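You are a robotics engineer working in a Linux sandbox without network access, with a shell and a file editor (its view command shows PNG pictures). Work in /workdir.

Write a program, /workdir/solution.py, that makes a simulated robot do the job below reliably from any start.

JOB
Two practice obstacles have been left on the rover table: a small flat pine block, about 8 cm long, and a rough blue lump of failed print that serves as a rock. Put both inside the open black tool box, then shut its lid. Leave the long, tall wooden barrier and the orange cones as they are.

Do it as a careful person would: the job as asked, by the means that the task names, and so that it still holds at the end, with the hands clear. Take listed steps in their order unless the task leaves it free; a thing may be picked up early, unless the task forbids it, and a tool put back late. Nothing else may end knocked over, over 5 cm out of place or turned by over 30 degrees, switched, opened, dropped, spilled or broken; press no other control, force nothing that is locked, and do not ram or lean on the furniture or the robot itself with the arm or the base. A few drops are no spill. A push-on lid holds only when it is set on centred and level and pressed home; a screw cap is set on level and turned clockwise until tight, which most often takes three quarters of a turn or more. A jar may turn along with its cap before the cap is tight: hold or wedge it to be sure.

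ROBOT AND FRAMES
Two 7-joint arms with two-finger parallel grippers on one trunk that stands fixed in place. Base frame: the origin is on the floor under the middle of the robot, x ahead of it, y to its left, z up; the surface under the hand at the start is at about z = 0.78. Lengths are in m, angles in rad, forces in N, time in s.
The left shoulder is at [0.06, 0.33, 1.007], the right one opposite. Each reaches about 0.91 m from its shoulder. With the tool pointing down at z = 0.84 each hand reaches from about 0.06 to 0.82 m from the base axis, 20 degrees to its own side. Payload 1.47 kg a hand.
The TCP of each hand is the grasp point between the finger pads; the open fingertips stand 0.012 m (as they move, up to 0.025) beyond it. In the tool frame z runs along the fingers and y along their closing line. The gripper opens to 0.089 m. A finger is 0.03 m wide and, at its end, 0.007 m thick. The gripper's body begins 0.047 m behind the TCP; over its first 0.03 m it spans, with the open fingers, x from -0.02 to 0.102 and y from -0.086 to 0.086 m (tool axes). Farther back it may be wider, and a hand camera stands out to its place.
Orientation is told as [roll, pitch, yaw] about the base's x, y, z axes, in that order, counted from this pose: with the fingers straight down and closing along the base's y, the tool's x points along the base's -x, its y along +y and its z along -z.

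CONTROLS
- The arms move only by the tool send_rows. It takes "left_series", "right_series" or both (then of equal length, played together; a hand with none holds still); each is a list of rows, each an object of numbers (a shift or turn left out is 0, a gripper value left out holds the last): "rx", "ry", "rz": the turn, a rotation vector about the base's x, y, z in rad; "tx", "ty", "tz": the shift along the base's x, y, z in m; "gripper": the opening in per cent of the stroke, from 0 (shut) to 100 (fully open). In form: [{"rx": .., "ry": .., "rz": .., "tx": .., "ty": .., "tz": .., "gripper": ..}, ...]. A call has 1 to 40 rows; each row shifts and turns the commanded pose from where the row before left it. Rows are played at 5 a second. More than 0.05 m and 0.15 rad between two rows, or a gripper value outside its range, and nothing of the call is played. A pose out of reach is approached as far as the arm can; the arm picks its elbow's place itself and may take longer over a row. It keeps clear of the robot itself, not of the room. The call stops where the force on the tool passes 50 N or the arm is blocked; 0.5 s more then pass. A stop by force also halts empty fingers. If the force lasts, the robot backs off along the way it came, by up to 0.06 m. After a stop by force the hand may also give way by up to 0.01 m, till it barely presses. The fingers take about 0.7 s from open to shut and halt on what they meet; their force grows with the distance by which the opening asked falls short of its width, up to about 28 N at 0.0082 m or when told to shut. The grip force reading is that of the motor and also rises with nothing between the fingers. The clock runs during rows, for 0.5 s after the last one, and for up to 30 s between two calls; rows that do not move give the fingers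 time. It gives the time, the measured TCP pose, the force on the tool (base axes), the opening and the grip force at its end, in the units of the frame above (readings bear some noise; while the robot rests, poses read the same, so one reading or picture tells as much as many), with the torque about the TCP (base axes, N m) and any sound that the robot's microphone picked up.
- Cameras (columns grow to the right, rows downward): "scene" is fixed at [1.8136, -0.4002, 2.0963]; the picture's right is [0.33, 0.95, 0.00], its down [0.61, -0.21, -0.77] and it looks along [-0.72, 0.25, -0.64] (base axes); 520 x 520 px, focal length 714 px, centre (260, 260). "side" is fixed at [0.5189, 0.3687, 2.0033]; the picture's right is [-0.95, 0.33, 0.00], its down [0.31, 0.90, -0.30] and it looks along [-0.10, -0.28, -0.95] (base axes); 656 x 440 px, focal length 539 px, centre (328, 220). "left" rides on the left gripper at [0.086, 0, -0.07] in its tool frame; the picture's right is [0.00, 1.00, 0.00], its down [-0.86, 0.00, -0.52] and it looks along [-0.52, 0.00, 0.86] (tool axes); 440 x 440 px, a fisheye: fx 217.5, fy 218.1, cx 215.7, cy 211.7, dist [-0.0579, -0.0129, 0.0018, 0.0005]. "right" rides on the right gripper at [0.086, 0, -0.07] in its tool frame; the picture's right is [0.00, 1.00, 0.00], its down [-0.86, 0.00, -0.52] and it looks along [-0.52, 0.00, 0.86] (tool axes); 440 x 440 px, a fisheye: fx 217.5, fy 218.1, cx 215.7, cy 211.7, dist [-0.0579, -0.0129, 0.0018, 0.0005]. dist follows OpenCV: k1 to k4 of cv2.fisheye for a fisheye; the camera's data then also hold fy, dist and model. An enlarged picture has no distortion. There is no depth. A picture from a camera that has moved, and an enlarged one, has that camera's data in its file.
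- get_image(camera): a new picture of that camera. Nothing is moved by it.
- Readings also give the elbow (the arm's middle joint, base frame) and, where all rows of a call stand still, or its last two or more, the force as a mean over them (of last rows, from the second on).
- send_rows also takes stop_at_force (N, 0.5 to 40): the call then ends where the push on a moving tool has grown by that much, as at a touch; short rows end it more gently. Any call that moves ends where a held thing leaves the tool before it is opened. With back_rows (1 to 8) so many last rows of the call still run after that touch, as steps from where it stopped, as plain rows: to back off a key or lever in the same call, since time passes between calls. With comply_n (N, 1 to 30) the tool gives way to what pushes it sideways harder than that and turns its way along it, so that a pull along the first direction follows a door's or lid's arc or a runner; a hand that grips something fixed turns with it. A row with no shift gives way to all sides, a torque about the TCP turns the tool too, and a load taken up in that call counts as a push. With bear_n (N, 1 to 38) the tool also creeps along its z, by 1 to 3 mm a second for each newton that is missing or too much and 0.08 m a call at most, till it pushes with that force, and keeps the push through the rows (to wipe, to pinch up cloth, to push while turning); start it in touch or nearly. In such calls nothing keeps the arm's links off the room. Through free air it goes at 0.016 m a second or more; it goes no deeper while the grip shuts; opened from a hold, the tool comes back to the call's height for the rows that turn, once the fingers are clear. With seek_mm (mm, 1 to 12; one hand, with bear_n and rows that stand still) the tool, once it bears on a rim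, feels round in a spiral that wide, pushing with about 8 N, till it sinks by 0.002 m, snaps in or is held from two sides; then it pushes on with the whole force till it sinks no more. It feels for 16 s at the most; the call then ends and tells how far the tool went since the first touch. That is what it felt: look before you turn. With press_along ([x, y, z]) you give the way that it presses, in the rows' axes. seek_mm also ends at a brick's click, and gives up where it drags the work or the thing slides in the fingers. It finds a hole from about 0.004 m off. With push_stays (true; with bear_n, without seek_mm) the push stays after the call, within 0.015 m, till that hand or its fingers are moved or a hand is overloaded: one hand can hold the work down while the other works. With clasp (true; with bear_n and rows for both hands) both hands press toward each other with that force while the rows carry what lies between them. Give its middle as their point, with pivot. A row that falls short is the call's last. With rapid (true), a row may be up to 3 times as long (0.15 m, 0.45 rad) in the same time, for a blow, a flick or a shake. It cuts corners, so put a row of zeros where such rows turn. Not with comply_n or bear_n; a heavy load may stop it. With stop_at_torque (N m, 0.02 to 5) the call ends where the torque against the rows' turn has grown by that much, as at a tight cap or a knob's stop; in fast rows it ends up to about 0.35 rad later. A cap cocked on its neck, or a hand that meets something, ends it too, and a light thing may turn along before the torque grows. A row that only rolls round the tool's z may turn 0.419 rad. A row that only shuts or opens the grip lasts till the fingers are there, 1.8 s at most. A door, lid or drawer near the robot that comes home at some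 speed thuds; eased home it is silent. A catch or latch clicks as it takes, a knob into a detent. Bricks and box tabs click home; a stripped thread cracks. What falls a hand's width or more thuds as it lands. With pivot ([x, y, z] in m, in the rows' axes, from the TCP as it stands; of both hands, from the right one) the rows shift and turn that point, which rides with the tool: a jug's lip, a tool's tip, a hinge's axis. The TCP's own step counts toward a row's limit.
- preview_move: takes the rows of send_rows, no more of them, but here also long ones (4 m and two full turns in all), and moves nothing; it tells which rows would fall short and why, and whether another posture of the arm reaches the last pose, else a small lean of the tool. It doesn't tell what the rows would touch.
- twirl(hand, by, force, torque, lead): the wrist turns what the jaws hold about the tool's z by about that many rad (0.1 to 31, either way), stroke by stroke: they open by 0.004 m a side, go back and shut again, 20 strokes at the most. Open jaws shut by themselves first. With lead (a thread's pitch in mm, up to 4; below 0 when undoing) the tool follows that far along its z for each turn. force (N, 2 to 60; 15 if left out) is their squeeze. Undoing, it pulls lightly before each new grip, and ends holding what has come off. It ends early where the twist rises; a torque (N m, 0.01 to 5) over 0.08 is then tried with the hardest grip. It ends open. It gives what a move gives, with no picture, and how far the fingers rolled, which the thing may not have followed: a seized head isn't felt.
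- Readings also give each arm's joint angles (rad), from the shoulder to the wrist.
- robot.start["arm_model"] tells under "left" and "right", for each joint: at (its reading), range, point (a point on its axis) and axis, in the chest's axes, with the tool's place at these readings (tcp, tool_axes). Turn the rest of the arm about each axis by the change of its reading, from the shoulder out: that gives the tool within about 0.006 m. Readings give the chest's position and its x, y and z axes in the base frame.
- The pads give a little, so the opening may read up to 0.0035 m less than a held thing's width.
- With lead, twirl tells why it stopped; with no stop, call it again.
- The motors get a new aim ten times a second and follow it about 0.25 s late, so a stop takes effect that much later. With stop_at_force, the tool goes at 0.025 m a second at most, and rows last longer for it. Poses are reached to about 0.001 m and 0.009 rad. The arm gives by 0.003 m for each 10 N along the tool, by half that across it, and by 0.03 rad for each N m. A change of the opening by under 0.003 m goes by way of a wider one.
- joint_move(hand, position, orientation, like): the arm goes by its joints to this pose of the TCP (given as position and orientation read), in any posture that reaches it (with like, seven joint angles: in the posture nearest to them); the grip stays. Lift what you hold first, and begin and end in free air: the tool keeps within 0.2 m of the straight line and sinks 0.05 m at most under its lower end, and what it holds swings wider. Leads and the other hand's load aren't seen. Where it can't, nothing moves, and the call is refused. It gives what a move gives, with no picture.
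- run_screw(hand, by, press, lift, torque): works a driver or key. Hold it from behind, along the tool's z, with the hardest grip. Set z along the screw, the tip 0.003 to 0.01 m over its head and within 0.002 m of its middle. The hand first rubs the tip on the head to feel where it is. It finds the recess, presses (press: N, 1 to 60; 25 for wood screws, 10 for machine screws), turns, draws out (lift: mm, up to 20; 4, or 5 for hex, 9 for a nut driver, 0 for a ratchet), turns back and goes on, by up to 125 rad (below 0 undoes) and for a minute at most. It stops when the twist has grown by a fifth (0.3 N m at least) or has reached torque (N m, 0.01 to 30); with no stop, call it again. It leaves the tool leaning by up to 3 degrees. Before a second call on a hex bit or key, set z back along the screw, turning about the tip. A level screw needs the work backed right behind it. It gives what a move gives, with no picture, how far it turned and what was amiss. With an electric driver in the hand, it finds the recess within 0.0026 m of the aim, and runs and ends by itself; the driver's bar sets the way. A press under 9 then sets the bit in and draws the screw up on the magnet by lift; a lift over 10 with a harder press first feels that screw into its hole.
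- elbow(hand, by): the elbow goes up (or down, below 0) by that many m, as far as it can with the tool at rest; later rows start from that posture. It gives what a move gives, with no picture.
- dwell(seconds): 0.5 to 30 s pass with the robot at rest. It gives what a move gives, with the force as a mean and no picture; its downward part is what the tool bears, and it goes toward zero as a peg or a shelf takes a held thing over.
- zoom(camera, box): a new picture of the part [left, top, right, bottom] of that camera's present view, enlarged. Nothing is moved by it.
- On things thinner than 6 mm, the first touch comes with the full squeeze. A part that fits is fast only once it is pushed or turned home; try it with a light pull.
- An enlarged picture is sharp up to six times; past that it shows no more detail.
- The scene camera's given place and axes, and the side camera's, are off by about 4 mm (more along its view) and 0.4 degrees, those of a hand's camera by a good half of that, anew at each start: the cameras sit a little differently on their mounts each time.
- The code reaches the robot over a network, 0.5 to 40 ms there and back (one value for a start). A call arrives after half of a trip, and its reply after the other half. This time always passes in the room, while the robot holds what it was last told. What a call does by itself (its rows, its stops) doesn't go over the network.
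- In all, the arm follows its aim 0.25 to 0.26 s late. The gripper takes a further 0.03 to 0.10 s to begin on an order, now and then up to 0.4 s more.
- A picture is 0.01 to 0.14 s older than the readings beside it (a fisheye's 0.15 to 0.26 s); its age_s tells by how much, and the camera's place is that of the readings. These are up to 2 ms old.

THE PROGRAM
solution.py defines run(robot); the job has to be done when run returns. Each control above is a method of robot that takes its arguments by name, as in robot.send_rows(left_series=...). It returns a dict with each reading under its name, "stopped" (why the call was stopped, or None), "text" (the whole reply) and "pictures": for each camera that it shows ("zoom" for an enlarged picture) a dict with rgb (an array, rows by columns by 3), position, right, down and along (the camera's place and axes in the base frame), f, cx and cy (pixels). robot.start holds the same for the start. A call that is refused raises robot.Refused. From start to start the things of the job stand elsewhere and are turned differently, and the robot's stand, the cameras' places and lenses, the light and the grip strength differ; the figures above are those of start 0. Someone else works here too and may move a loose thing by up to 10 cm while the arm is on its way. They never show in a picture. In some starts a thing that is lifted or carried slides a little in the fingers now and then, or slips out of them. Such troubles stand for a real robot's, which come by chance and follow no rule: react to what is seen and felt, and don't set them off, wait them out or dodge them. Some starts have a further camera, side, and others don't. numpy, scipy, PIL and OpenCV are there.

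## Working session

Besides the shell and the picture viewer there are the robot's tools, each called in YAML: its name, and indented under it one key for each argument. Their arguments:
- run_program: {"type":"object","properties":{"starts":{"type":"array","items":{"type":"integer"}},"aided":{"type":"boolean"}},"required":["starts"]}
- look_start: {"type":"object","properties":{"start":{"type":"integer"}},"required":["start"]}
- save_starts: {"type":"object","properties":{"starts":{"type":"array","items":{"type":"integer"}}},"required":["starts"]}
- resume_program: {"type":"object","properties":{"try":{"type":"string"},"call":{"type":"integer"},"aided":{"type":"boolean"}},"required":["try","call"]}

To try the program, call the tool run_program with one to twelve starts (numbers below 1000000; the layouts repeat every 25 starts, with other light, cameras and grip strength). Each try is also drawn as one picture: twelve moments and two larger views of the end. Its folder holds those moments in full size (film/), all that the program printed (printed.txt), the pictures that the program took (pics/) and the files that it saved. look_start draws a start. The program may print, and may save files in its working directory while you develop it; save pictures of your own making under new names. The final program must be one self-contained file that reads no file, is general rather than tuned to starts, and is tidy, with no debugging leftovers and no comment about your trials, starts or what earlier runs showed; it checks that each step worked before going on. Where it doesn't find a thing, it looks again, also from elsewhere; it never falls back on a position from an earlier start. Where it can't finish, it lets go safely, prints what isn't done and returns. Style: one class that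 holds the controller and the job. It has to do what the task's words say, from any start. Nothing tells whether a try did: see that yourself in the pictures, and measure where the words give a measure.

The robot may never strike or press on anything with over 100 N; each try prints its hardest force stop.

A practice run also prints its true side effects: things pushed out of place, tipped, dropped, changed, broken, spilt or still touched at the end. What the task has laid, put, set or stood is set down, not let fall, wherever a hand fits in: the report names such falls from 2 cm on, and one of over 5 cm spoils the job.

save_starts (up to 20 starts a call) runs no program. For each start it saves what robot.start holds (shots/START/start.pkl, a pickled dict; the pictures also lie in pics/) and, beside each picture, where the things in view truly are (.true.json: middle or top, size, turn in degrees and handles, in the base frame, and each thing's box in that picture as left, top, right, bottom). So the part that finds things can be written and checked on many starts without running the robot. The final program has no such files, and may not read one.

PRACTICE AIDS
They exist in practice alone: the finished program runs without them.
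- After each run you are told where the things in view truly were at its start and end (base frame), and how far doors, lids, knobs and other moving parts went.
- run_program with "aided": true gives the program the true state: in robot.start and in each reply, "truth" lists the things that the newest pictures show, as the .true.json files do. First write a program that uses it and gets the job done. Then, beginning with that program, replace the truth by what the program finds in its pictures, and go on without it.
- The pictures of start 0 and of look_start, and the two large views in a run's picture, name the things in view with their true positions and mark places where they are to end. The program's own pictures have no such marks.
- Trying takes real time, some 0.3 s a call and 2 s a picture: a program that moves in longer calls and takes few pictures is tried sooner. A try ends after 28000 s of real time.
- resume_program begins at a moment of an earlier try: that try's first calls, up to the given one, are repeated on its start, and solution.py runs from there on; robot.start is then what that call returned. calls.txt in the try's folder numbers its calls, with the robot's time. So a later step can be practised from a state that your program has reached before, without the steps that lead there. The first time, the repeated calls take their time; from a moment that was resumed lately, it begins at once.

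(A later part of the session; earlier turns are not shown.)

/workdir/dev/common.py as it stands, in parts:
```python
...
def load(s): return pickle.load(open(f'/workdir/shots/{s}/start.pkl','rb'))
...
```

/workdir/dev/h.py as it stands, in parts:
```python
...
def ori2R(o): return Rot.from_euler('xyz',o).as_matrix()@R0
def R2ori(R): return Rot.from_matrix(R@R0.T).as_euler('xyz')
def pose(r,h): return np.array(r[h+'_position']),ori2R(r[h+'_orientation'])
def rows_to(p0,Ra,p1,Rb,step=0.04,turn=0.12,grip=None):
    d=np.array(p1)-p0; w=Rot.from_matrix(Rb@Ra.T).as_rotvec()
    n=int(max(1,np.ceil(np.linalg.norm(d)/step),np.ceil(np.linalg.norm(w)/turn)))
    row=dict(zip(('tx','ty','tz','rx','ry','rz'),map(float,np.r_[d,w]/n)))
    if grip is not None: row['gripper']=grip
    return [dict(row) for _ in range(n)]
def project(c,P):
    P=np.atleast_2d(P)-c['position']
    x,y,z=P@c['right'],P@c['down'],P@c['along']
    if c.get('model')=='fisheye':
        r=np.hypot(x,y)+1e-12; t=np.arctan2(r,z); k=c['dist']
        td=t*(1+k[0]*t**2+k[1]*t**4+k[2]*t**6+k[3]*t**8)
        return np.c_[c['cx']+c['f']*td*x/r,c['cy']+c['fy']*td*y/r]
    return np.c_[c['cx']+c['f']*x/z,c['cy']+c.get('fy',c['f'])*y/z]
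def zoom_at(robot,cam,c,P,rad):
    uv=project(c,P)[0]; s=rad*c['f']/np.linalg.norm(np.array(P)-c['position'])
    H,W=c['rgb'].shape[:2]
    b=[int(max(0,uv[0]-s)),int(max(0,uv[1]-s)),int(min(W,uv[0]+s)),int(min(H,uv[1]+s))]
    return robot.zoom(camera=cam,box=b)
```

View /workdir/view/a.png

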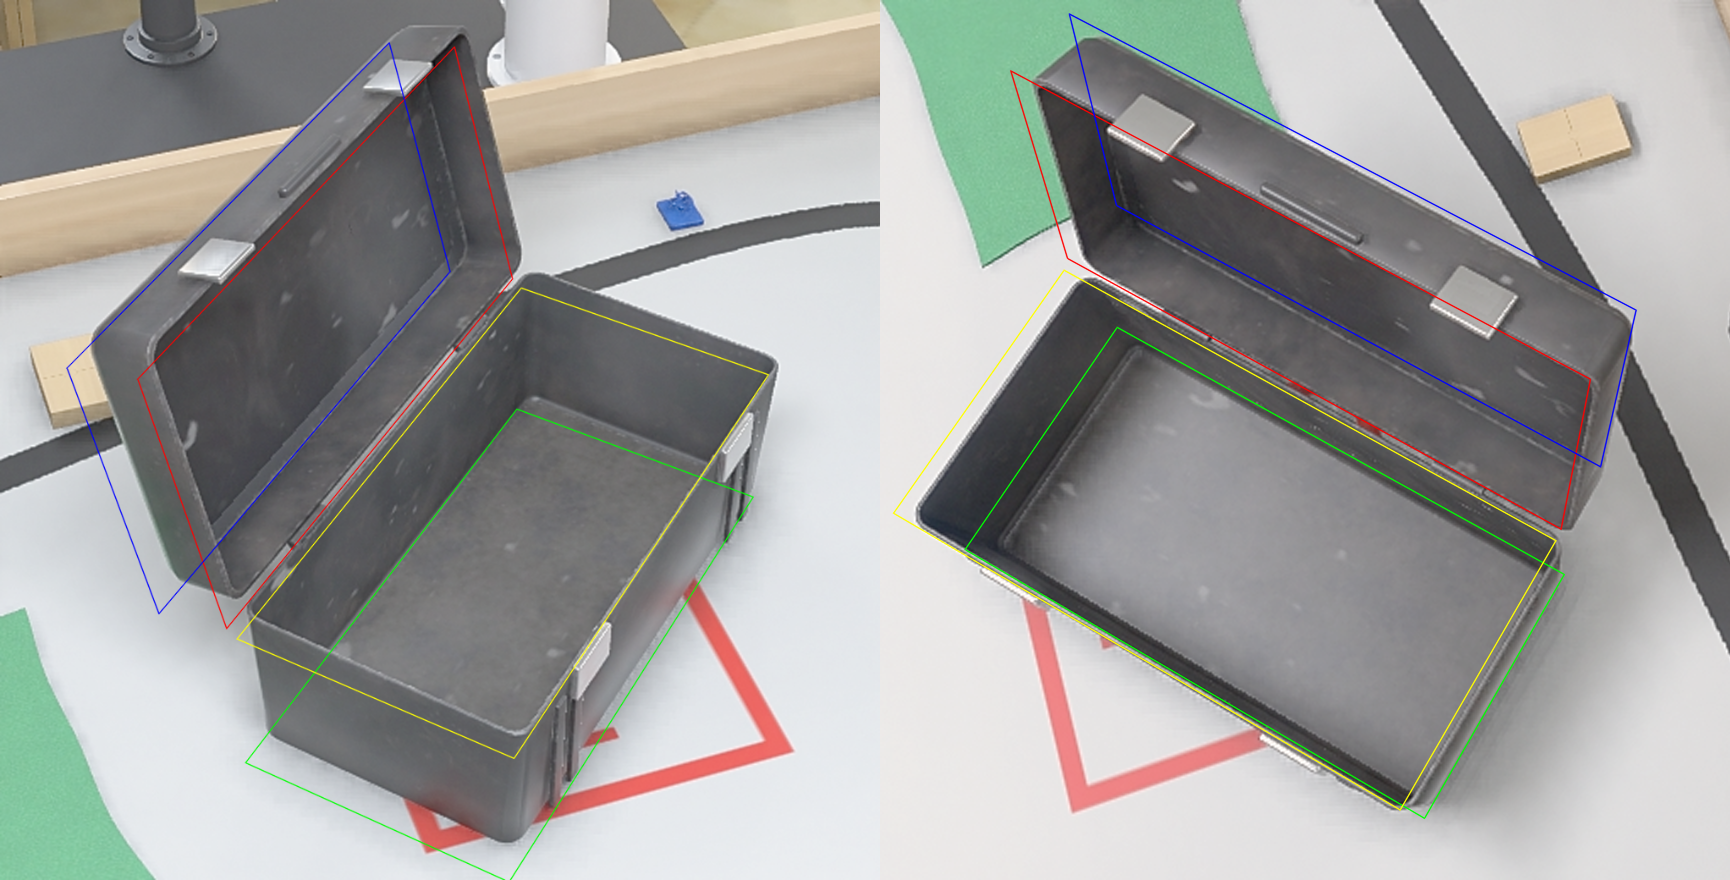

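```bash
cd /workdir; cat > dev/kin.py <<'E'
import numpy as np
from scipy.spatial.transform import Rotation as Rot
class Arm:
    def __init__(s,start,hand):
        m=start['arm_model'][hand]; s.hand=hand
        C=np.array(start['chest axes']).T; o=np.array(start['chest position']); C=np.eye(3)
        s.at=np.array(m['at']); s.lim=np.array(m['range'])
        s.P=np.array(m['point'])@C.T+o; A=np.array(m['axis'])@C.T; s.A=A/np.linalg.norm(A,axis=1)[:,None]
        s.tcp=C@m['tcp']+o; s.R=Rot.from_matrix(C@np.array(m['tool_axes']).T).as_matrix()
        s.K=np.array([np.cross(np.eye(3),a) for a in s.A])
        P,A=s.P,s.A; un=lambda v:v/np.linalg.norm(v)
        up=un(P[2]-P[1]); fore=A[4]*np.sign(A[4]@(P[4]-P[3])); z=s.R[:,2]
        fr=lambda o,zz,y:(o,np.array([np.cross(y,zz),y,zz]))
        s.frames=[fr(P[1],np.array([0,0,1.]),A[1]),fr(P[1],up,A[1]),fr(P[2],up,A[3]),fr(P[4],fore,A[3]),fr(P[4],fore,A[5]),fr(P[5],z,A[5]),(s.tcp,s.R.T)]
    def chain(s,Q):
        Q=np.atleast_2d(Q); n=len(Q); R=np.broadcast_to(np.eye(3),(n,3,3)); t=np.zeros((n,3)); Rs=[];ts=[]
        for i in range(7):
            d=(Q[:,i]-s.at[i])[:,None,None]; K=s.K[i]
            E=np.eye(3)+np.sin(d)*K+(1-np.cos(d))*(K@K)
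            Rn=R@E; t=t+R@s.P[i]-Rn@s.P[i]; R=Rn; Rs.append(R); ts.append(t)
        return np.stack(Rs,1),np.stack(ts,1)
    def fk(s,Q):
        R,t=s.chain(Q); p=R[:,6]@s.tcp+t[:,6]
        ax=np.einsum('nkij,kj->nki',R,s.A); pt=np.einsum('nkij,kj->nki',R,s.P)+t
        J=np.concatenate([np.cross(ax,p[:,None]-pt),ax],2).transpose(0,2,1)
        return p,R[:,6]@s.R,J
    def ik(s,Q,p,R,it=40):
        Q=np.array(np.atleast_2d(Q),float)
        for _ in range(it):
            a,B,J=s.fk(Q)
            e=np.c_[p-a,Rot.from_matrix(R@B.transpose(0,2,1)).as_rotvec()]
            if np.abs(e).max()<1e-5: break
            dq=(J.transpose(0,2,1)@np.linalg.solve(J@J.transpose(0,2,1)+1e-4*np.eye(6),e[...,None]))[...,0]
            dq*=np.minimum(1,.4/(np.abs(dq).max(1,keepdims=True)+1e-12))
            Q=np.clip(Q+dq,s.lim[:,0],s.lim[:,1])
        return Q,np.abs(e).max(1)
    def local(s,k,pts): 
        o,F=s.frames[k]; return o+np.atleast_2d(pts)@F
E
cd dev; python3 -c "
from kin import *; from h import *
log=pickle.load(open('../runs/002_start0/log.pkl','rb'))
s=log[0][1]
for h in ('left','right'):
    a=Arm(s,h)
    for k in range(7):
        o,F=a.frames[k]; print(h,k,np.round((np.r_[a.P[[1,2,3,4,6]],[a.tcp]]-o)@F.T,4).tolist() if k in(2,3,5) else '')
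    for t,r in log:
        if h+'_joint angles' in r and h=='right':
            p,R,J=a.fk(r[h+'_joint angles']); p1,R1=pose(r,h)
            print(t,np.round(p[0]-p1,4),np.round(Rot.from_matrix(R[0]@R1.T).as_rotvec(),4))
"
cd ..; cat dev/h.py dev/kin.py > solution.py; cat >> solution.py <<'E'
def run(robot):
    log=[]
    def L(tag,r):
        log.append((tag,r)); return r
    s=robot.start; L('start',s)
    P=s['pictures']
    T={t['name']:t for t in s['truth']}
    A={h:Arm(s,h) for h in('left','right')}
    def jm(h,q):
        p,R,_=A[h].fk(q)
        try: r=robot.joint_move(hand=h,position=p[0].tolist(),orientation=R2ori(R[0]).tolist(),like=list(map(float,q)))
        except robot.Refused as e: print('refused',e); return None
        print('jm',r['time'],r['stopped'],np.round(np.array(r[h+'_joint angles'])-q,3)); return L('jm_'+h,r)
    def rows(h,r,d,w=(0,0,0),n=4,**k):
        q=np.array(r[h+'_joint angles']); p,R,_=A[h].fk(q); p=p[0];R=R[0]
        row=dict(zip(('tx','ty','tz','rx','ry','rz'),map(float,np.r_[d,w]/n)))
        r=robot.send_rows(**{h+'_series':[row]*n},**k)
        for i in range(1,n*2+1): q=A[h].ik(q,p+np.array(d)*i/n/2,Rot.from_rotvec(np.array(w)*i/n/2).as_matrix()@R)[0][0]
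        print('rows',r['time'],r['stopped'],'q',r[h+'_joint angles'],'diff to min-norm',np.round(np.array(r[h+'_joint angles'])-q,3)); return L('rows_'+h,r)
    def shots(h,r):
        q=np.array(r[h+'_joint angles']); R,t=A[h].chain(q); c=R[0,4]@A[h].P[4]+t[0,4]
        L('img_'+h,dict(r,pictures={'a':zoom_at(robot,'scene',P['scene'],c+[-.05,0,-.05],.33)['pictures']['zoom'],'b':zoom_at(robot,'side',P['side'],c+[-.05,0,-.05],.25)['pictures']['zoom']}))
    for h,sg in(('left',1),('right',-1)):
        for seed,p,o in (([0,-.3,0,1.9,0,1.4,0],[.42,.33*sg,1.05],[0,0,3.14]),([-1.2,.8,1.5,1.5,-1,1.4,0],[.5,.36*sg,1.05],[0,0,3.14+1.2*sg]),([1.2,.8,-1.5,1.5,1,1.4,0],[.62,.36*sg,1.1],[0,-.3,3.14])):
            q,e=A[h].ik(seed,np.array(p),ori2R(o),100); print(h,np.round(q[0],2),e)
            r=jm(h,q[0])
            if r is None: continue
            shots(h,r)
            r=rows(h,r,[0,0,.12]); r=rows(h,r,[0,0,0]); r=rows(h,r,[0,0,-.12],n=20); r=rows(h,r,[0,.1*sg,0],[0,0,.3])
        q,e=A[h].ik([0,-.3,0,1.9,0,1.4,0],np.array([.3,.5*sg,1.2]),ori2R([0,0,3.14]),100); r=jm(h,q[0])
    # lid: push from behind with shut fingers
    l=T['tool box lid']; piv=np.array(l['pivot']); yaw=np.radians(T['tool box']['yaw'])
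    u=np.array([np.cos(yaw),np.sin(yaw),0]); v=np.array([np.sin(yaw),-np.cos(yaw),0]); Z=np.array([0,0,1.])
    at=lambda ang,a,b: piv+v*(a*np.cos(ang)-b*np.sin(ang))+Z*(a*np.sin(ang)+b*np.cos(ang))
    p=at(np.radians(105),.2,.08)
    q,e=A['right'].ik([0,-.3,0,1.9,0,1.4,0],p+Z*.12,ori2R([0,0,yaw-np.pi/2+np.pi/2]),100); r=jm('right',q[0])
    r=robot.send_rows(right_series=[dict(gripper=0)]); r=rows('right',r,[0,0,-.12])
    for i in range(16):
        r=robot.send_rows(right_series=[dict(tx=v[0]*.004,ty=v[1]*.004)]*2+[{}]*3,stop_at_force=15)
        g=robot.get_image(camera='scene'); L('lid',dict(r,pictures=g['pictures'],truth=g['truth']))
        t={t['name']:t for t in g['truth']}
        print(i,r['stopped'],np.round((np.array(r['right_position'])-piv)@np.array([u,v,Z]).T,3),r.get('right_mean force'),t['tool box lid']['now'],t['tool box']['top'],[x for x in r['text'].split('\n') if 'sound' in x or 'heard' in x])
    print(r['text'])
    pickle.dump(log,open('log.pkl','wb'))
E
```

```text
left 0 
left 1 
left 2 [[-0.0, 0.0, -0.293], [0.0, 0.0, 0.0], [0.0525, -0.0, 0.0], [0.3997, 0.0, 0.0523], [0.4381, 0.0102, -0.0643], [0.3871, 0.0231, -0.2046]]
left 3 [[0.3735, 0.0, -0.3735], [0.0813, -0.0, -0.3948], [0.0775, -0.0, -0.3425], [0.0, 0.0, 0.0], [0.1135, 0.0102, 0.0468], [0.2571, 0.0231, 0.0062]]
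left 4 
left 5 [[0.2584, -0.0334, 0.4595], [0.358, -0.0073, 0.1852], [0.3086, -0.0069, 0.1673], [0.0, 0.0, 0.0], [-0.076, -0.0, 0.097], [-0.076, 0.0, 0.2468]]
left 6 
right 0 
right 1 
right 2 [[-0.0, 0.0, -0.293], [0.0, 0.0, 0.0], [0.0526, 0.0, 0.0], [0.3783, 0.0001, 0.1311], [0.4341, -0.0076, 0.0215], [0.4051, -0.0169, -0.1252]]
right 3 [[0.3584, -0.0, -0.4411], [0.0691, -0.0001, -0.3944], [0.0775, -0.0, -0.3425], [0.0, 0.0, 0.0], [0.1171, -0.0077, 0.0376], [0.2573, -0.0169, -0.0144]]
right 4 
right 5 [[0.2896, 0.0235, 0.4884], [0.346, 0.0045, 0.2015], [0.2944, 0.0051, 0.1913], [0.0, 0.0, 0.0], [-0.076, 0.0, 0.097], [-0.076, 0.0, 0.2468]]
right 6 
start [0.0001 0.0004 0.0001] [ 0.0001 -0.0005  0.0003]
mv [-0.0003  0.0004  0.0001] [ 0.0005 -0.0001  0.0004]
mv [ 0.0001 -0.0004  0.    ] [-0.0019  0.0002 -0.0012]
mv [-0.0002  0.0003 -0.0001] [-0.0012  0.0008  0.0008]
mv [-0.0002  0.0003 -0.0001] [-0.0012  0.0008  0.0008]
mv [ 0.      0.0001 -0.0002] [ 0.0007 -0.0005  0.0008]
mv [ 0.0003  0.0006 -0.0003] [0.0003 0.001  0.0009]
jm [-0.0004 -0.     -0.0003] [ 0.0007  0.0003 -0.0007]
el [-0.0004  0.     -0.0002] [ 0.0005 -0.0009 -0.0001]
dw [ 0.0003 -0.0002  0.0004] [-0.0025 -0.0012 -0.0001]
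```

run_program:
  starts: [0]
  aided: true

```text
start 0: the program crashed; ended at 83 s after 49 calls; force stops 0; side effects: none; picture: runs/003_start0/film.png
truly, at the start (base frame, m): pine block middle [0.39, -0.2, 0.789], turned 180.0 degrees; tool box top [0.709, 0.054, 0.784], turned 132.0 degrees; failed print middle [0.342, 0.334, 0.792], turned 178.0 degrees; tool box lid middle [0.578, -0.062, 0.997], turned to 105.0 degrees (shut 0.0, open 105.0)
truly, at the end (base frame, m): pine block middle [0.39, -0.2, 0.789], turned 180.0 degrees; tool box top [0.709, 0.054, 0.784], turned 132.0 degrees; failed print middle [0.342, 0.334, 0.792], turned 178.0 degrees; tool box lid middle [0.578, -0.062, 0.997], turned to 105.0 degrees (shut 0.0, open 105.0); tool box middle [0.709, 0.054, 0.841], turned 132.0 degrees
truly, parts that move: tool box lid turns from 0 (shut) to 105 (open) degrees: 105 at the start, 105 to 105 on the way, 105 at the end; rover go button slides from 0 (shut) to 3 (open) mm: -0 at the start, -0 to -0 on the way, -0 at the end; rover power switch turns from -12 (shut) to 12 (open) degrees: -12 at the start, -12 to -12 on the way, -12 at the end; rover right wheel turns from 0 (shut) to 360 (open) degrees: 0 at the start, 0 to 0 on the way, 0 at the end; rover left wheel turns from 0 (shut) to 360 (open) degrees: 0 at the start, 0 to 0 on the way, 0 at the end; rover mode dial turns from 0 (shut) to 60 (open) degrees: 0 at the start, 0 to 0 on the way, 0 at the end
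0.003  0.009  0.001 -0.007  0.002 -0.002 -0.001]
rows 49.5 None q [0.0, -0.37, -0.23, 2.162, -0.079, 1.342, -0.496] diff to min-norm [-0.    -0.004 -0.003  0.005  0.002 -0.002 -0.003]
right [-1.77  0.47  1.96  1.92 -0.44  1.43  1.5 ] [1.92963159e-06]
jm 53.1 None [ 0.002  0.004  0.001  0.001 -0.004 -0.     0.001]
rows 54.4 None q [-1.653, 0.36, 1.906, 1.513, -0.344, 1.74, 1.414] diff to min-norm [ 0.006  0.004 -0.005 -0.004 -0.004  0.004  0.001]
rows 55.8 None q [-1.651, 0.358, 1.904, 1.513, -0.344, 1.74, 1.414] diff to min-norm [ 0.002 -0.002 -0.002  0.     0.     0.     0.   ]
rows 60.3 None q [-1.765, 0.483, 1.958, 1.923, -0.45, 1.429, 1.506] diff to min-norm [ 0.004  0.003 -0.001  0.001 -0.003 -0.     0.004]
rows 61.6 None q [-1.782, 0.618, 1.862, 1.848, -0.588, 1.506, 1.082] diff to min-norm [-0.008  0.     0.007  0.003  0.004  0.    -0.002]
right [-0.04  0.99 -0.05  0.12  0.02  2.34 -0.06] [0.01209139]
jm 64.5 None [-0.    -0.009  0.038  0.016 -0.036 -0.006  0.001]
rows 65.5 None q [-0.044, 0.78, -0.014, 0.463, -0.007, 2.197, -0.058] diff to min-norm [-0.173  0.159  0.519 -0.136 -0.246 -0.097  0.242]
rows 66.8 None q [-0.044, 0.782, -0.014, 0.463, -0.007, 2.197, -0.058] diff to min-norm [0.    0.002 0.    0.    0.    0.    0.   ]
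rows 71.4 None q [-0.038, 0.524, -0.012, 1.25, -0.009, 1.669, -0.051] diff to min-norm [ 0.002 -0.001  0.001  0.001 -0.001  0.001  0.   ]
rows 72.7 None q [-0.159, 0.55, -0.024, 1.216, -0.12, 1.646, -0.478] diff to min-norm [-0.004  0.005  0.001 -0.009  0.005  0.005 -0.006]
jm 75.4 None [-0.003  0.     0.006  0.002 -0.001 -0.001 -0.002]
jm 78.9 None [ 0.023 -0.001 -0.032 -0.002  0.005  0.001 -0.007]
rows 81.7 None q [0.159, 0.169, 0.323, 1.524, -0.054, 1.456, 1.319] diff to min-norm [ 0.006 -0.004 -0.008 -0.002  0.009  0.005 -0.005]
Traceback (most recent call last):
  File "solution.py", line 105, in run
    print(i,r['stopped'],np.round((np.array(r['right_position'])-piv)@np.array([u,v,Z]).T,3),r.get('right_mean force'),t['tool box lid']['now'],t['tool box']['top'],[x for x in r['text'].split('\n') if 'sound' in x or 'heard' in x])
                                                                                                                                                ~~~~~~~~~~~~~^^^^^^^
KeyError: 'top'
```

```bash
cd /workdir; grep -E "^(rows|jm|refused|left|right)" runs/003_start0/printed.txt | sed 's/q \[.*\] diff to min-norm//' | head -24; sed -i "s/t\['tool box'\]\['top'\],\[x/t.get('tool box'),[x/" solution.py; python3 - <<'E'
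s=open('/workdir/solution.py').read()
s=s.replace("t['tool box lid']['now'],t.get('tool box'),","t.get('tool box lid',{}).get('now'),t.get('tool box',{}).get('centre'),")
s=s.replace("    print(r['text'])\n    pickle","    print(r['text'],g['truth'])\n    pickle")
open('/workdir/solution.py','w').write(s)
E
```

```text
left [ 0.   -0.4  -0.    2.2  -0.    1.35 -0.  ] [1.37220615e-07]
jm 3.6 None [ 0.035  0.003 -0.026 -0.003 -0.014  0.003  0.011]
rows 4.9 None  [-0.001 -0.003  0.001  0.004 -0.    -0.004 -0.002]
rows 6.2 None  [ 0.     0.     0.    -0.002  0.     0.002  0.   ]
rows 10.8 None  [-0.001  0.001  0.001 -0.002  0.     0.004 -0.001]
rows 12.1 None  [-0.003  0.002 -0.002 -0.003  0.004 -0.001  0.001]
left [-1.77  0.47  1.96  1.92 -0.44  1.43  1.5 ] [1.84201092e-06]
jm 15.2 None [ 0.002  0.008  0.    -0.001 -0.004 -0.     0.002]
rows 16.5 None  [ 0.001  0.007  0.005  0.004 -0.006  0.001  0.003]
rows 17.8 None  [ 0.004 -0.002 -0.004 -0.001  0.     0.001  0.   ]
rows 22.3 None  [ 0.001  0.003  0.    -0.002 -0.001  0.003  0.002]
rows 23.7 None  [ 0.007 -0.003 -0.006 -0.002  0.004 -0.001  0.001]
left [-0.04  0.99 -0.13  0.11  0.1   2.34 -0.08] [0.01224562]
jm 27.1 None [-0.003 -0.002  0.04   0.005 -0.032 -0.003  0.006]
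rows 28.0 None  [-0.085  0.226  0.151 -0.212 -0.03  -0.032  0.1  ]
rows 29.5 None  [ 0.     0.     0.     0.    -0.002 -0.001  0.   ]
rows 34.0 None  [-0.001  0.001  0.005 -0.004 -0.008  0.005  0.001]
rows 35.3 None  [-0.002 -0.004  0.004  0.005 -0.002 -0.004 -0.003]
jm 37.5 None [-0.004  0.     0.005  0.     0.001  0.001  0.001]
right [-0.   -0.4   0.    2.2   0.    1.35  0.  ] [1.36821586e-07]
jm 41.0 None [ 0.033 -0.    -0.03   0.    -0.01  -0.002  0.011]
rows 42.3 None  [ 0.001 -0.006  0.003  0.004  0.     0.001 -0.001]
rows 43.6 None  [ 0.     0.     0.     0.    -0.002  0.002 -0.001]
rows 48.1 None  [-0.003  0.009  0.001 -0.007  0.002 -0.002 -0.001]
```

run_program:
  starts: [0]
  aided: true

```text
start 0: the program ran to its end; ended at 106 s after 79 calls; force stops 0; side effects: none; picture: runs/004_start0/film.png
truly, at the start (base frame, m): pine block middle [0.39, -0.2, 0.789], turned 180.0 degrees; tool box top [0.709, 0.054, 0.784], turned 132.0 degrees; failed print middle [0.342, 0.334, 0.792], turned 178.0 degrees; tool box lid middle [0.578, -0.062, 0.997], turned to 105.0 degrees (shut 0.0, open 105.0)
truly, at the end (base frame, m): pine block middle [0.39, -0.2, 0.789], turned 180.0 degrees; tool box top [0.709, 0.054, 0.784], turned 132.0 degrees; failed print middle [0.342, 0.334, 0.792], turned 178.0 degrees; tool box lid middle [0.628, -0.018, 1.02], turned to 69.6 degrees (shut 0.0, open 105.0); tool box middle [0.709, 0.054, 0.842], turned 132.0 degrees
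truly, parts that move: tool box lid turns from 0 (shut) to 105 (open) degrees: 105 at the start, 69.6 to 105 on the way, 69.6 at the end; rover go button slides from 0 (shut) to 3 (open) mm: -0 at the start, -0 to -0 on the way, -0 at the end; rover power switch turns from -12 (shut) to 12 (open) degrees: -12 at the start, -12 to -12 on the way, -12 at the end; rover right wheel turns from 0 (shut) to 360 (open) degrees: 0 at the start, 0 to 0 on the way, 0 at the end; rover left wheel turns from 0 (shut) to 360 (open) degrees: 0 at the start, 0 to 0 on the way, 0 at the end; rover mode dial turns from 0 (shut) to 60 (open) degrees: 0 at the start, 0 to 0 on the way, 0 at the end
[]
7 stopped in row 4 (right hand): the force on the tool changed by as much as was asked; the commanded pose now lies on the row's line, as far along as the tool got [-0.001 -0.066  0.187] [-4.19, -3.64, 20.86] 89.1 [0.709, 0.054, 0.842] []
8 None [-0.    -0.058  0.188] [-0.66, -1.53, 2.4] 86.5 [0.709, 0.054, 0.842] []
9 None [-0.001 -0.05   0.188] [-0.88, -0.67, 0.32] 83.8 [0.709, 0.054, 0.842] []
10 None [-0.001 -0.042  0.188] [-0.98, -0.41, 0.45] 81.1 [0.709, 0.054, 0.842] []
11 None [-0.    -0.034  0.188] [-0.42, -0.07, 0.39] 78.1 [0.709, 0.054, 0.842] []
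12 None [-0.    -0.025  0.187] [-0.23, -0.32, 0.12] 75.3 [0.709, 0.054, 0.842] []
13 None [-0.001 -0.017  0.187] [-0.17, -0.27, 0.18] 72.5 [0.709, 0.054, 0.842] []
14 None [-0.001 -0.009  0.187] [-0.03, 0.36, -0.12] 69.6 [0.709, 0.054, 0.842] []
15 None [-0.001 -0.009  0.187] None 69.6 [0.709, 0.054, 0.842] []
time: 105.8
left_position: [0.3006, 0.4999, 1.2001]
left_orientation: [0.0, 0.0, 3.142]
left_force: [-0.4, -0.2, -0.5]
left_moment: [0.02, -0.01, 0.01]
left_width: 0.0889
left_finger_force: 0.0
left_joint angles: [-0.148, -0.534, -0.279, 1.826, -0.147, 1.831, -0.429]
left_elbow: [-0.0466, 0.3316, 1.2864]
right_position: [0.6237, -0.0235, 1.0909]
right_orientation: [-0.028, 0.005, 2.3]
right_force: [-0.4, -0.2, -0.3]
right_moment: [-0.01, 0.0, -0.01]
right_width: 0.0001
right_finger_force: 21.4
right_joint angles: [0.414, 0.815, 0.288, 0.501, -0.216, 1.812, 1.396]
right_elbow: [0.2817, -0.2156, 1.1711]
right hand out of reach, approached as far as the arm can: row 1 (row 1: the arm is stretched; short by 0.004 m and 0.0 rad)
right joints allow a turn about the tool's z of: [1.745, -4.538]
chest position: [-0.0, 0.0, 1.007]
chest axes: [[1.0, 0.0, 0.0], [0.0, 1.0, 0.0], [0.0, 0.0, 1.0]] [{'name': 'pine block', 'centre': [0.39, -0.2, 0.789], 'size': [0.08, 0.05, 0.018], 'yaw': 180.0, 'tilt': 0, 'foot_top_z': [0.78, 0.798]}, {'name': 'tool box', 'top': [0.709, 0.054, 0.784], 'size': [0.374, 0.182], 'yaw': 132.0}, {'name': 'failed print', 'centre': [0.342, 0.334, 0.792], 'size': [0.036, 0.03, 0.024], 'yaw': 178.0, 'tilt': 0, 'foot_top_z': [0.78, 0.804]}, {'name': 'tool box lid', 'centre': [0.628, -0.018, 1.02], 'handles': [[0.681, 0.029, 1.106]], 'moves': 'turns', 'axis': [0.66, -0.75, 0.0], 'pivot': [0.63, -0.017, 0.904], 'now': 69.6, 'shut_open': [0.0, 105.0]}, {'name':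 'tool box', 'centre': [0.709, 0.054, 0.842], 'size': [0.4, 0.208, 0.123], 'yaw': 132.0, 'tilt': 0, 'foot_top_z': [0.78, 0.903]}]
```

```bash
cd /workdir; grep -E "^[0-9]+ " runs/004_start0/printed.txt | sed 's/stopped in row.*tool got/STOP/' | head -9; python3 - <<'E'
import pickle,cv2,numpy as np
log=pickle.load(open('runs/004_start0/log.pkl','rb'))
ims=[r['pictures'] for t,r in log if t.startswith('img')]
f=lambda a:cv2.resize(a[:,:,::-1],(int(a.shape[1]*400/a.shape[0]),400))
rows=[np.hstack([f(p['a']['rgb']) for p in ims[i:i+3]]+[f(ims[i+1]['b']['rgb'])]) for i in (0,3)]
w=max(x.shape[1] for x in rows)
cv2.imwrite('view/a.png',np.vstack([np.pad(x,((0,0),(0,w-x.shape[1]),(0,0))) for x in rows]))
E
```

```text
0 None [ 0.    -0.121  0.173] [0.16, 0.17, -0.05] 105.0 [0.709, 0.054, 0.841] []
1 None [-0.    -0.114  0.173] [-1.55, -2.57, 1.68] 103.4 [0.709, 0.054, 0.842] []
2 None [-0.    -0.105  0.175] [-2.28, -2.62, 2.93] 100.9 [0.709, 0.054, 0.842] []
3 None [-0.    -0.098  0.178] [-3.78, -3.13, 8.15] 98.6 [0.709, 0.054, 0.841] []
4 None [-0.    -0.089  0.181] [-4.17, -4.65, 11.82] 96.1 [0.709, 0.054, 0.841] []
5 None [-0.001 -0.08   0.185] [-4.71, -4.37, 14.99] 93.6 [0.709, 0.054, 0.841] []
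6 None [-0.001 -0.072  0.187] [-4.86, -4.3, 17.96] 91.3 [0.709, 0.054, 0.841] []
7 STOP [-0.001 -0.066  0.187] [-4.19, -3.64, 20.86] 89.1 [0.709, 0.054, 0.842] []
8 None [-0.    -0.058  0.188] [-0.66, -1.53, 2.4] 86.5 [0.709, 0.054, 0.842] []
```

View /workdir/view/a.png

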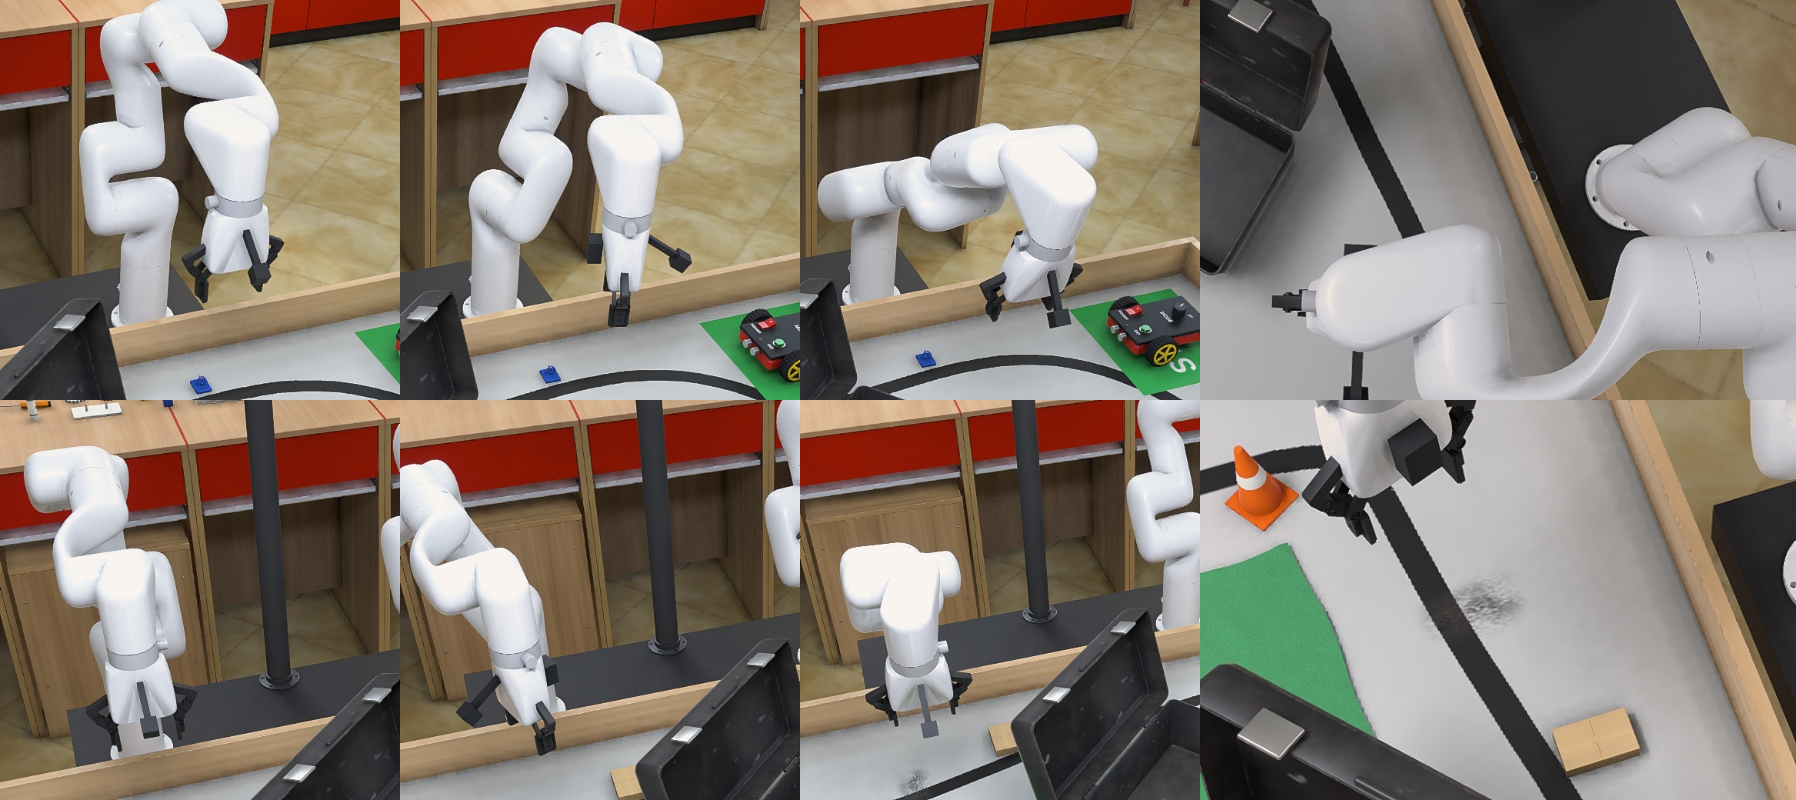

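```bash
cd /workdir; cat dev/h.py dev/kin.py > solution.py; cat >> solution.py <<'E'
def run(robot):
    s=robot.start
    r=robot.dwell(seconds=.5)
    piv=np.array([0.63, -0.017, 0.904]); yaw=np.radians(132)
    u=np.array([np.cos(yaw),np.sin(yaw),0]); v=np.array([np.sin(yaw),-np.cos(yaw),0]); Z=np.array([0,0,1.])
    for i in range(12):
        w=u*np.radians(4)*np.sign(np.cross(u,Z)@v)
        p,R=pose(r,'right')
        p1=piv+Rot.from_rotvec(w).apply(p-piv)
        r=robot.send_rows(right_series=rows_to(p,R,p1,Rot.from_rotvec(-w*1.0).as_matrix()@R,step=.005)+[{}]*3,stop_at_force=15)
        g=robot.get_image(camera='scene')
        t={t['name']:t for t in g['truth']}
        print(i,r['time'],r['stopped'],np.round((np.array(r['right_position'])-piv)@np.array([u,v,Z]).T,3),r.get('right_mean force'),t.get('tool box lid',{}).get('now'),t.get('tool box',{}).get('centre'),[k for k in r if not k.startswith(('left_','right_','chest'))])
        if t['tool box lid']['now']<5: break
    print(r['text'][-500:])
    p,R=pose(r,'right')
    r=robot.send_rows(right_series=rows_to(p,R,p-v*.2+Z*.05,R))
    out=[]
    for cam in('scene','side'):
        c=robot.get_image(camera=cam)['pictures'][cam]
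        out.append(zoom_at(robot,cam,c,piv+v*.1,.26)['pictures']['zoom'])
    pickle.dump(out,open('log.pkl','wb'))
E
```

```text
(no output)
```

resume_program:
  try: "runs/004_start0"
  call: 79
  aided: true

```text
start 0: the program ran to its end; ended at 111 s after 8 calls; force stops 0; side effects: none; picture: runs/005_start0/film.png
truly, at the start (base frame, m): pine block middle [0.39, -0.2, 0.789], turned 180.0 degrees; tool box top [0.709, 0.054, 0.784], turned 132.0 degrees; failed print middle [0.342, 0.334, 0.792], turned 178.0 degrees; tool box lid middle [0.578, -0.062, 0.997], turned to 105.0 degrees (shut 0.0, open 105.0)
truly, at the end (base frame, m): pine block middle [0.39, -0.2, 0.789], turned 180.0 degrees; tool box top [0.709, 0.054, 0.784], turned 132.0 degrees; failed print middle [0.342, 0.334, 0.792], turned 178.0 degrees; tool box lid middle [0.71, 0.055, 0.947], turned to -0.0 degrees (shut 0.0, open 105.0); tool box middle [0.709, 0.054, 0.841], turned 132.0 degrees
truly, parts that move: tool box lid turns from 0 (shut) to 105 (open) degrees: 105 at the start, -0 to 105 on the way, -0 at the end; rover go button slides from 0 (shut) to 3 (open) mm: -0 at the start, -0 to -0 on the way, -0 at the end; rover power switch turns from -12 (shut) to 12 (open) degrees: -12 at the start, -12 to -12 on the way, -12 at the end; rover right wheel turns from 0 (shut) to 360 (open) degrees: 0 at the start, 0 to 0 on the way, 0 at the end; rover left wheel turns from 0 (shut) to 360 (open) degrees: 0 at the start, 0 to 0 on the way, 0 at the end; rover mode dial turns from 0 (shut) to 60 (open) degrees: 0 at the start, 0 to 0 on the way, 0 at the end
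0 108.9 None [-0.001  0.005  0.186] [0.17, 0.17, 0.0] -0.0 [0.709, 0.054, 0.841] ['stopped', 'text', 'time', "right joints allow a turn about the tool's z of", 'heard', 'truth', 'pictures']
ion: [0.6342, -0.0146, 1.0903]
right_orientation: [-0.093, 0.002, 2.298]
right_force: [-0.5, 0.2, -0.3]
right_mean force: [0.17, 0.17, 0.0]
right_moment: [0.03, 0.0, 0.01]
right_width: 0.0
right_finger_force: 22.9
right_joint angles: [0.414, 0.737, 0.213, 0.654, -0.131, 1.669, 1.388]
right_elbow: [0.2719, -0.2266, 1.1884]
right joints allow a turn about the tool's z of: [1.745, -4.538]
chest position: [-0.0, 0.0, 1.007]
chest axes: [[1.0, 0.0, 0.0], [0.0, 1.0, 0.0], [0.0, 0.0, 1.0]]
heard: click
```

```bash
cd /workdir; cat runs/005_start0/calls.txt | tail -9; python3 - <<'E'
import pickle,cv2,numpy as np
o=pickle.load(open('runs/005_start0/log.pkl','rb'))
f=lambda a:cv2.resize((255*(a[:,:,::-1]/255.)**.6).astype(np.uint8),(int(a.shape[1]*600/a.shape[0]),600))
cv2.imwrite('view/a.png',np.hstack([f(p['rgb']) for p in o]))
E
```

```text
79 106.2 s get_image
80 107.2 s dwell
81 108.9 s send_rows
82 108.9 s get_image
83 110.7 s send_rows
84 110.8 s get_image
85 110.8 s zoom
86 110.8 s get_image
87 110.8 s zoom
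```

View /workdir/view/a.png

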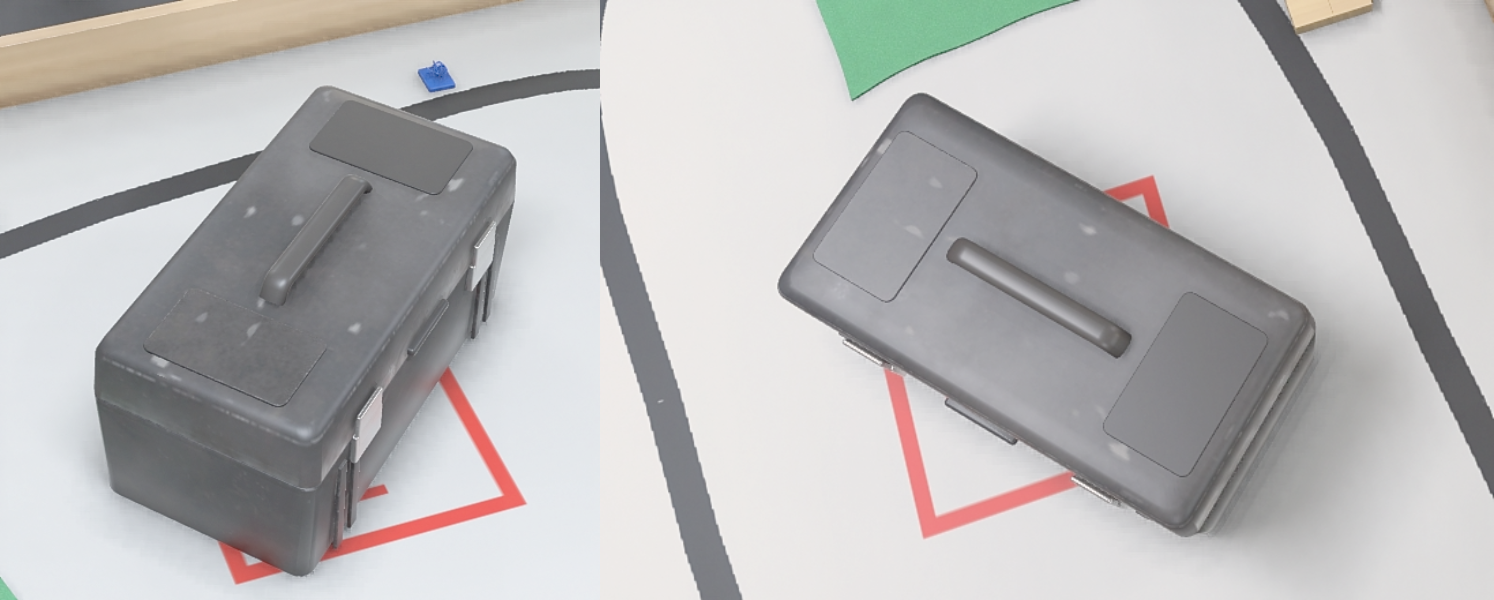

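```bash
cd /workdir/dev; cat > sph.py <<'E'
import numpy as np
def cap(link,a,b,r0,r1=None,n=None):
    a=np.array(a,float);b=np.array(b,float); r1=r0 if r1 is None else r1
    n=n or max(2,int(np.ceil(np.linalg.norm(b-a)/(.7*min(r0,r1))))+1)
    return [(link,*(a+(b-a)*t),r0+(r1-r0)*t) for t in np.linspace(0,1,n)]
# frames: 0 link1,1 link2,2 link3,3 link4 (origin wrist),4 link5,5 link6,6 tool ; right arm
S=[]
S+=cap(0,(0,0,-.25),(0,0,-.07),.06)
S+=cap(1,(0,-.03,0),(0,.085,0),.06)+cap(1,(0,.085,0),(0,.085,.07),.05)+cap(1,(0,.085,.07),(0,0,.17),.05)+cap(1,(0,0,.17),(0,0,.24),.052)
S+=cap(2,(.0525,.03,0),(.0525,-.08,0),.056)
S+=cap(3,(.0775,-.075,-.3425),(0,-.06,-.27),.05)+cap(3,(0,-.06,-.27),(0,0,-.2),.05)
S+=cap(4,(0,0,-.2),(0,0,-.14),.048)+cap(4,(0,0,-.14),(0,-.07,-.07),.042)+cap(4,(0,-.07,-.07),(0,-.07,0),.04)+cap(4,(0,-.07,0),(0,.01,0),.048)
S+=cap(5,(0,0,0),(-.076,0,-.01),.046)+cap(5,(-.076,0,-.01),(-.076,0,.08),.044)+cap(5,(-.04,0,.03),(-.04,0,.03),.042,n=1)
E
cat > ov2.py <<'E'
from h import *; from kin import *; import cv2,importlib,sys
import sph
log=pickle.load(open('../runs/004_start0/log.pkl','rb')); s=log[0][1]
A={h:Arm(s,h) for h in('left','right')}
def world(a,q,S):
    R,t=a.chain(q); out=[]
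    for k,x,y,z,r in S:
        p=a.local(k,[x,y*(-1 if a.hand=='left' and k<6 else 1),z])[0]; out.append([*(R[0,k]@p+t[0,k]),r])
    return np.array(out)
def draw(c,W,shift=(0,0),size=600):
    k=size/c['rgb'].shape[0]; im=cv2.resize(c['rgb'][:,:,::-1],None,fx=k,fy=k,interpolation=cv2.INTER_CUBIC)
    for link in set(x[0] for x in sph.S):
        m=np.zeros(im.shape[:2],np.uint8)
        for w,sp in zip(W,sph.S):
            if sp[0]!=link: continue
            uv=(project(c,w[:3])[0]+.5+np.array(shift)*c['f'])*k; rr=w[3]*c['f']/((w[:3]-c['position'])@c['along'])*k
            cv2.circle(m,(int(uv[0]),int(uv[1])),int(rr),255,-1)
        cs,_=cv2.findContours(m,cv2.RETR_EXTERNAL,cv2.CHAIN_APPROX_NONE); cv2.drawContours(im,cs,-1,[(0,0,0),(255,0,0),(0,160,0),(0,0,255),(255,0,255),(0,140,255),(0,255,0)][link],1)
    return im
if __name__=='__main__':
    ims=[]
    for t,r in log:
        if t.startswith('img'):
            h=t[4:]; W=world(A[h],r[h+'_joint angles'],sph.S)
            ims.append(draw(r['pictures']['a'],W,(.003,-.008),520))
            if len(ims)==2: e=draw(r['pictures']['b'],W,(.007,.004),520)
            if len(ims)==3: e2=draw(r['pictures']['b'],W,(.007,.004),520)
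    cv2.imwrite('../view/a.png',np.vstack([np.hstack([cv2.resize(x,(520,520)) for x in ims[i:i+3]]+[cv2.resize(ee,(700,520))]) for i,ee in((0,e),(3,e2))]))
E
python3 ov2.py
```

```text
(no output)
```

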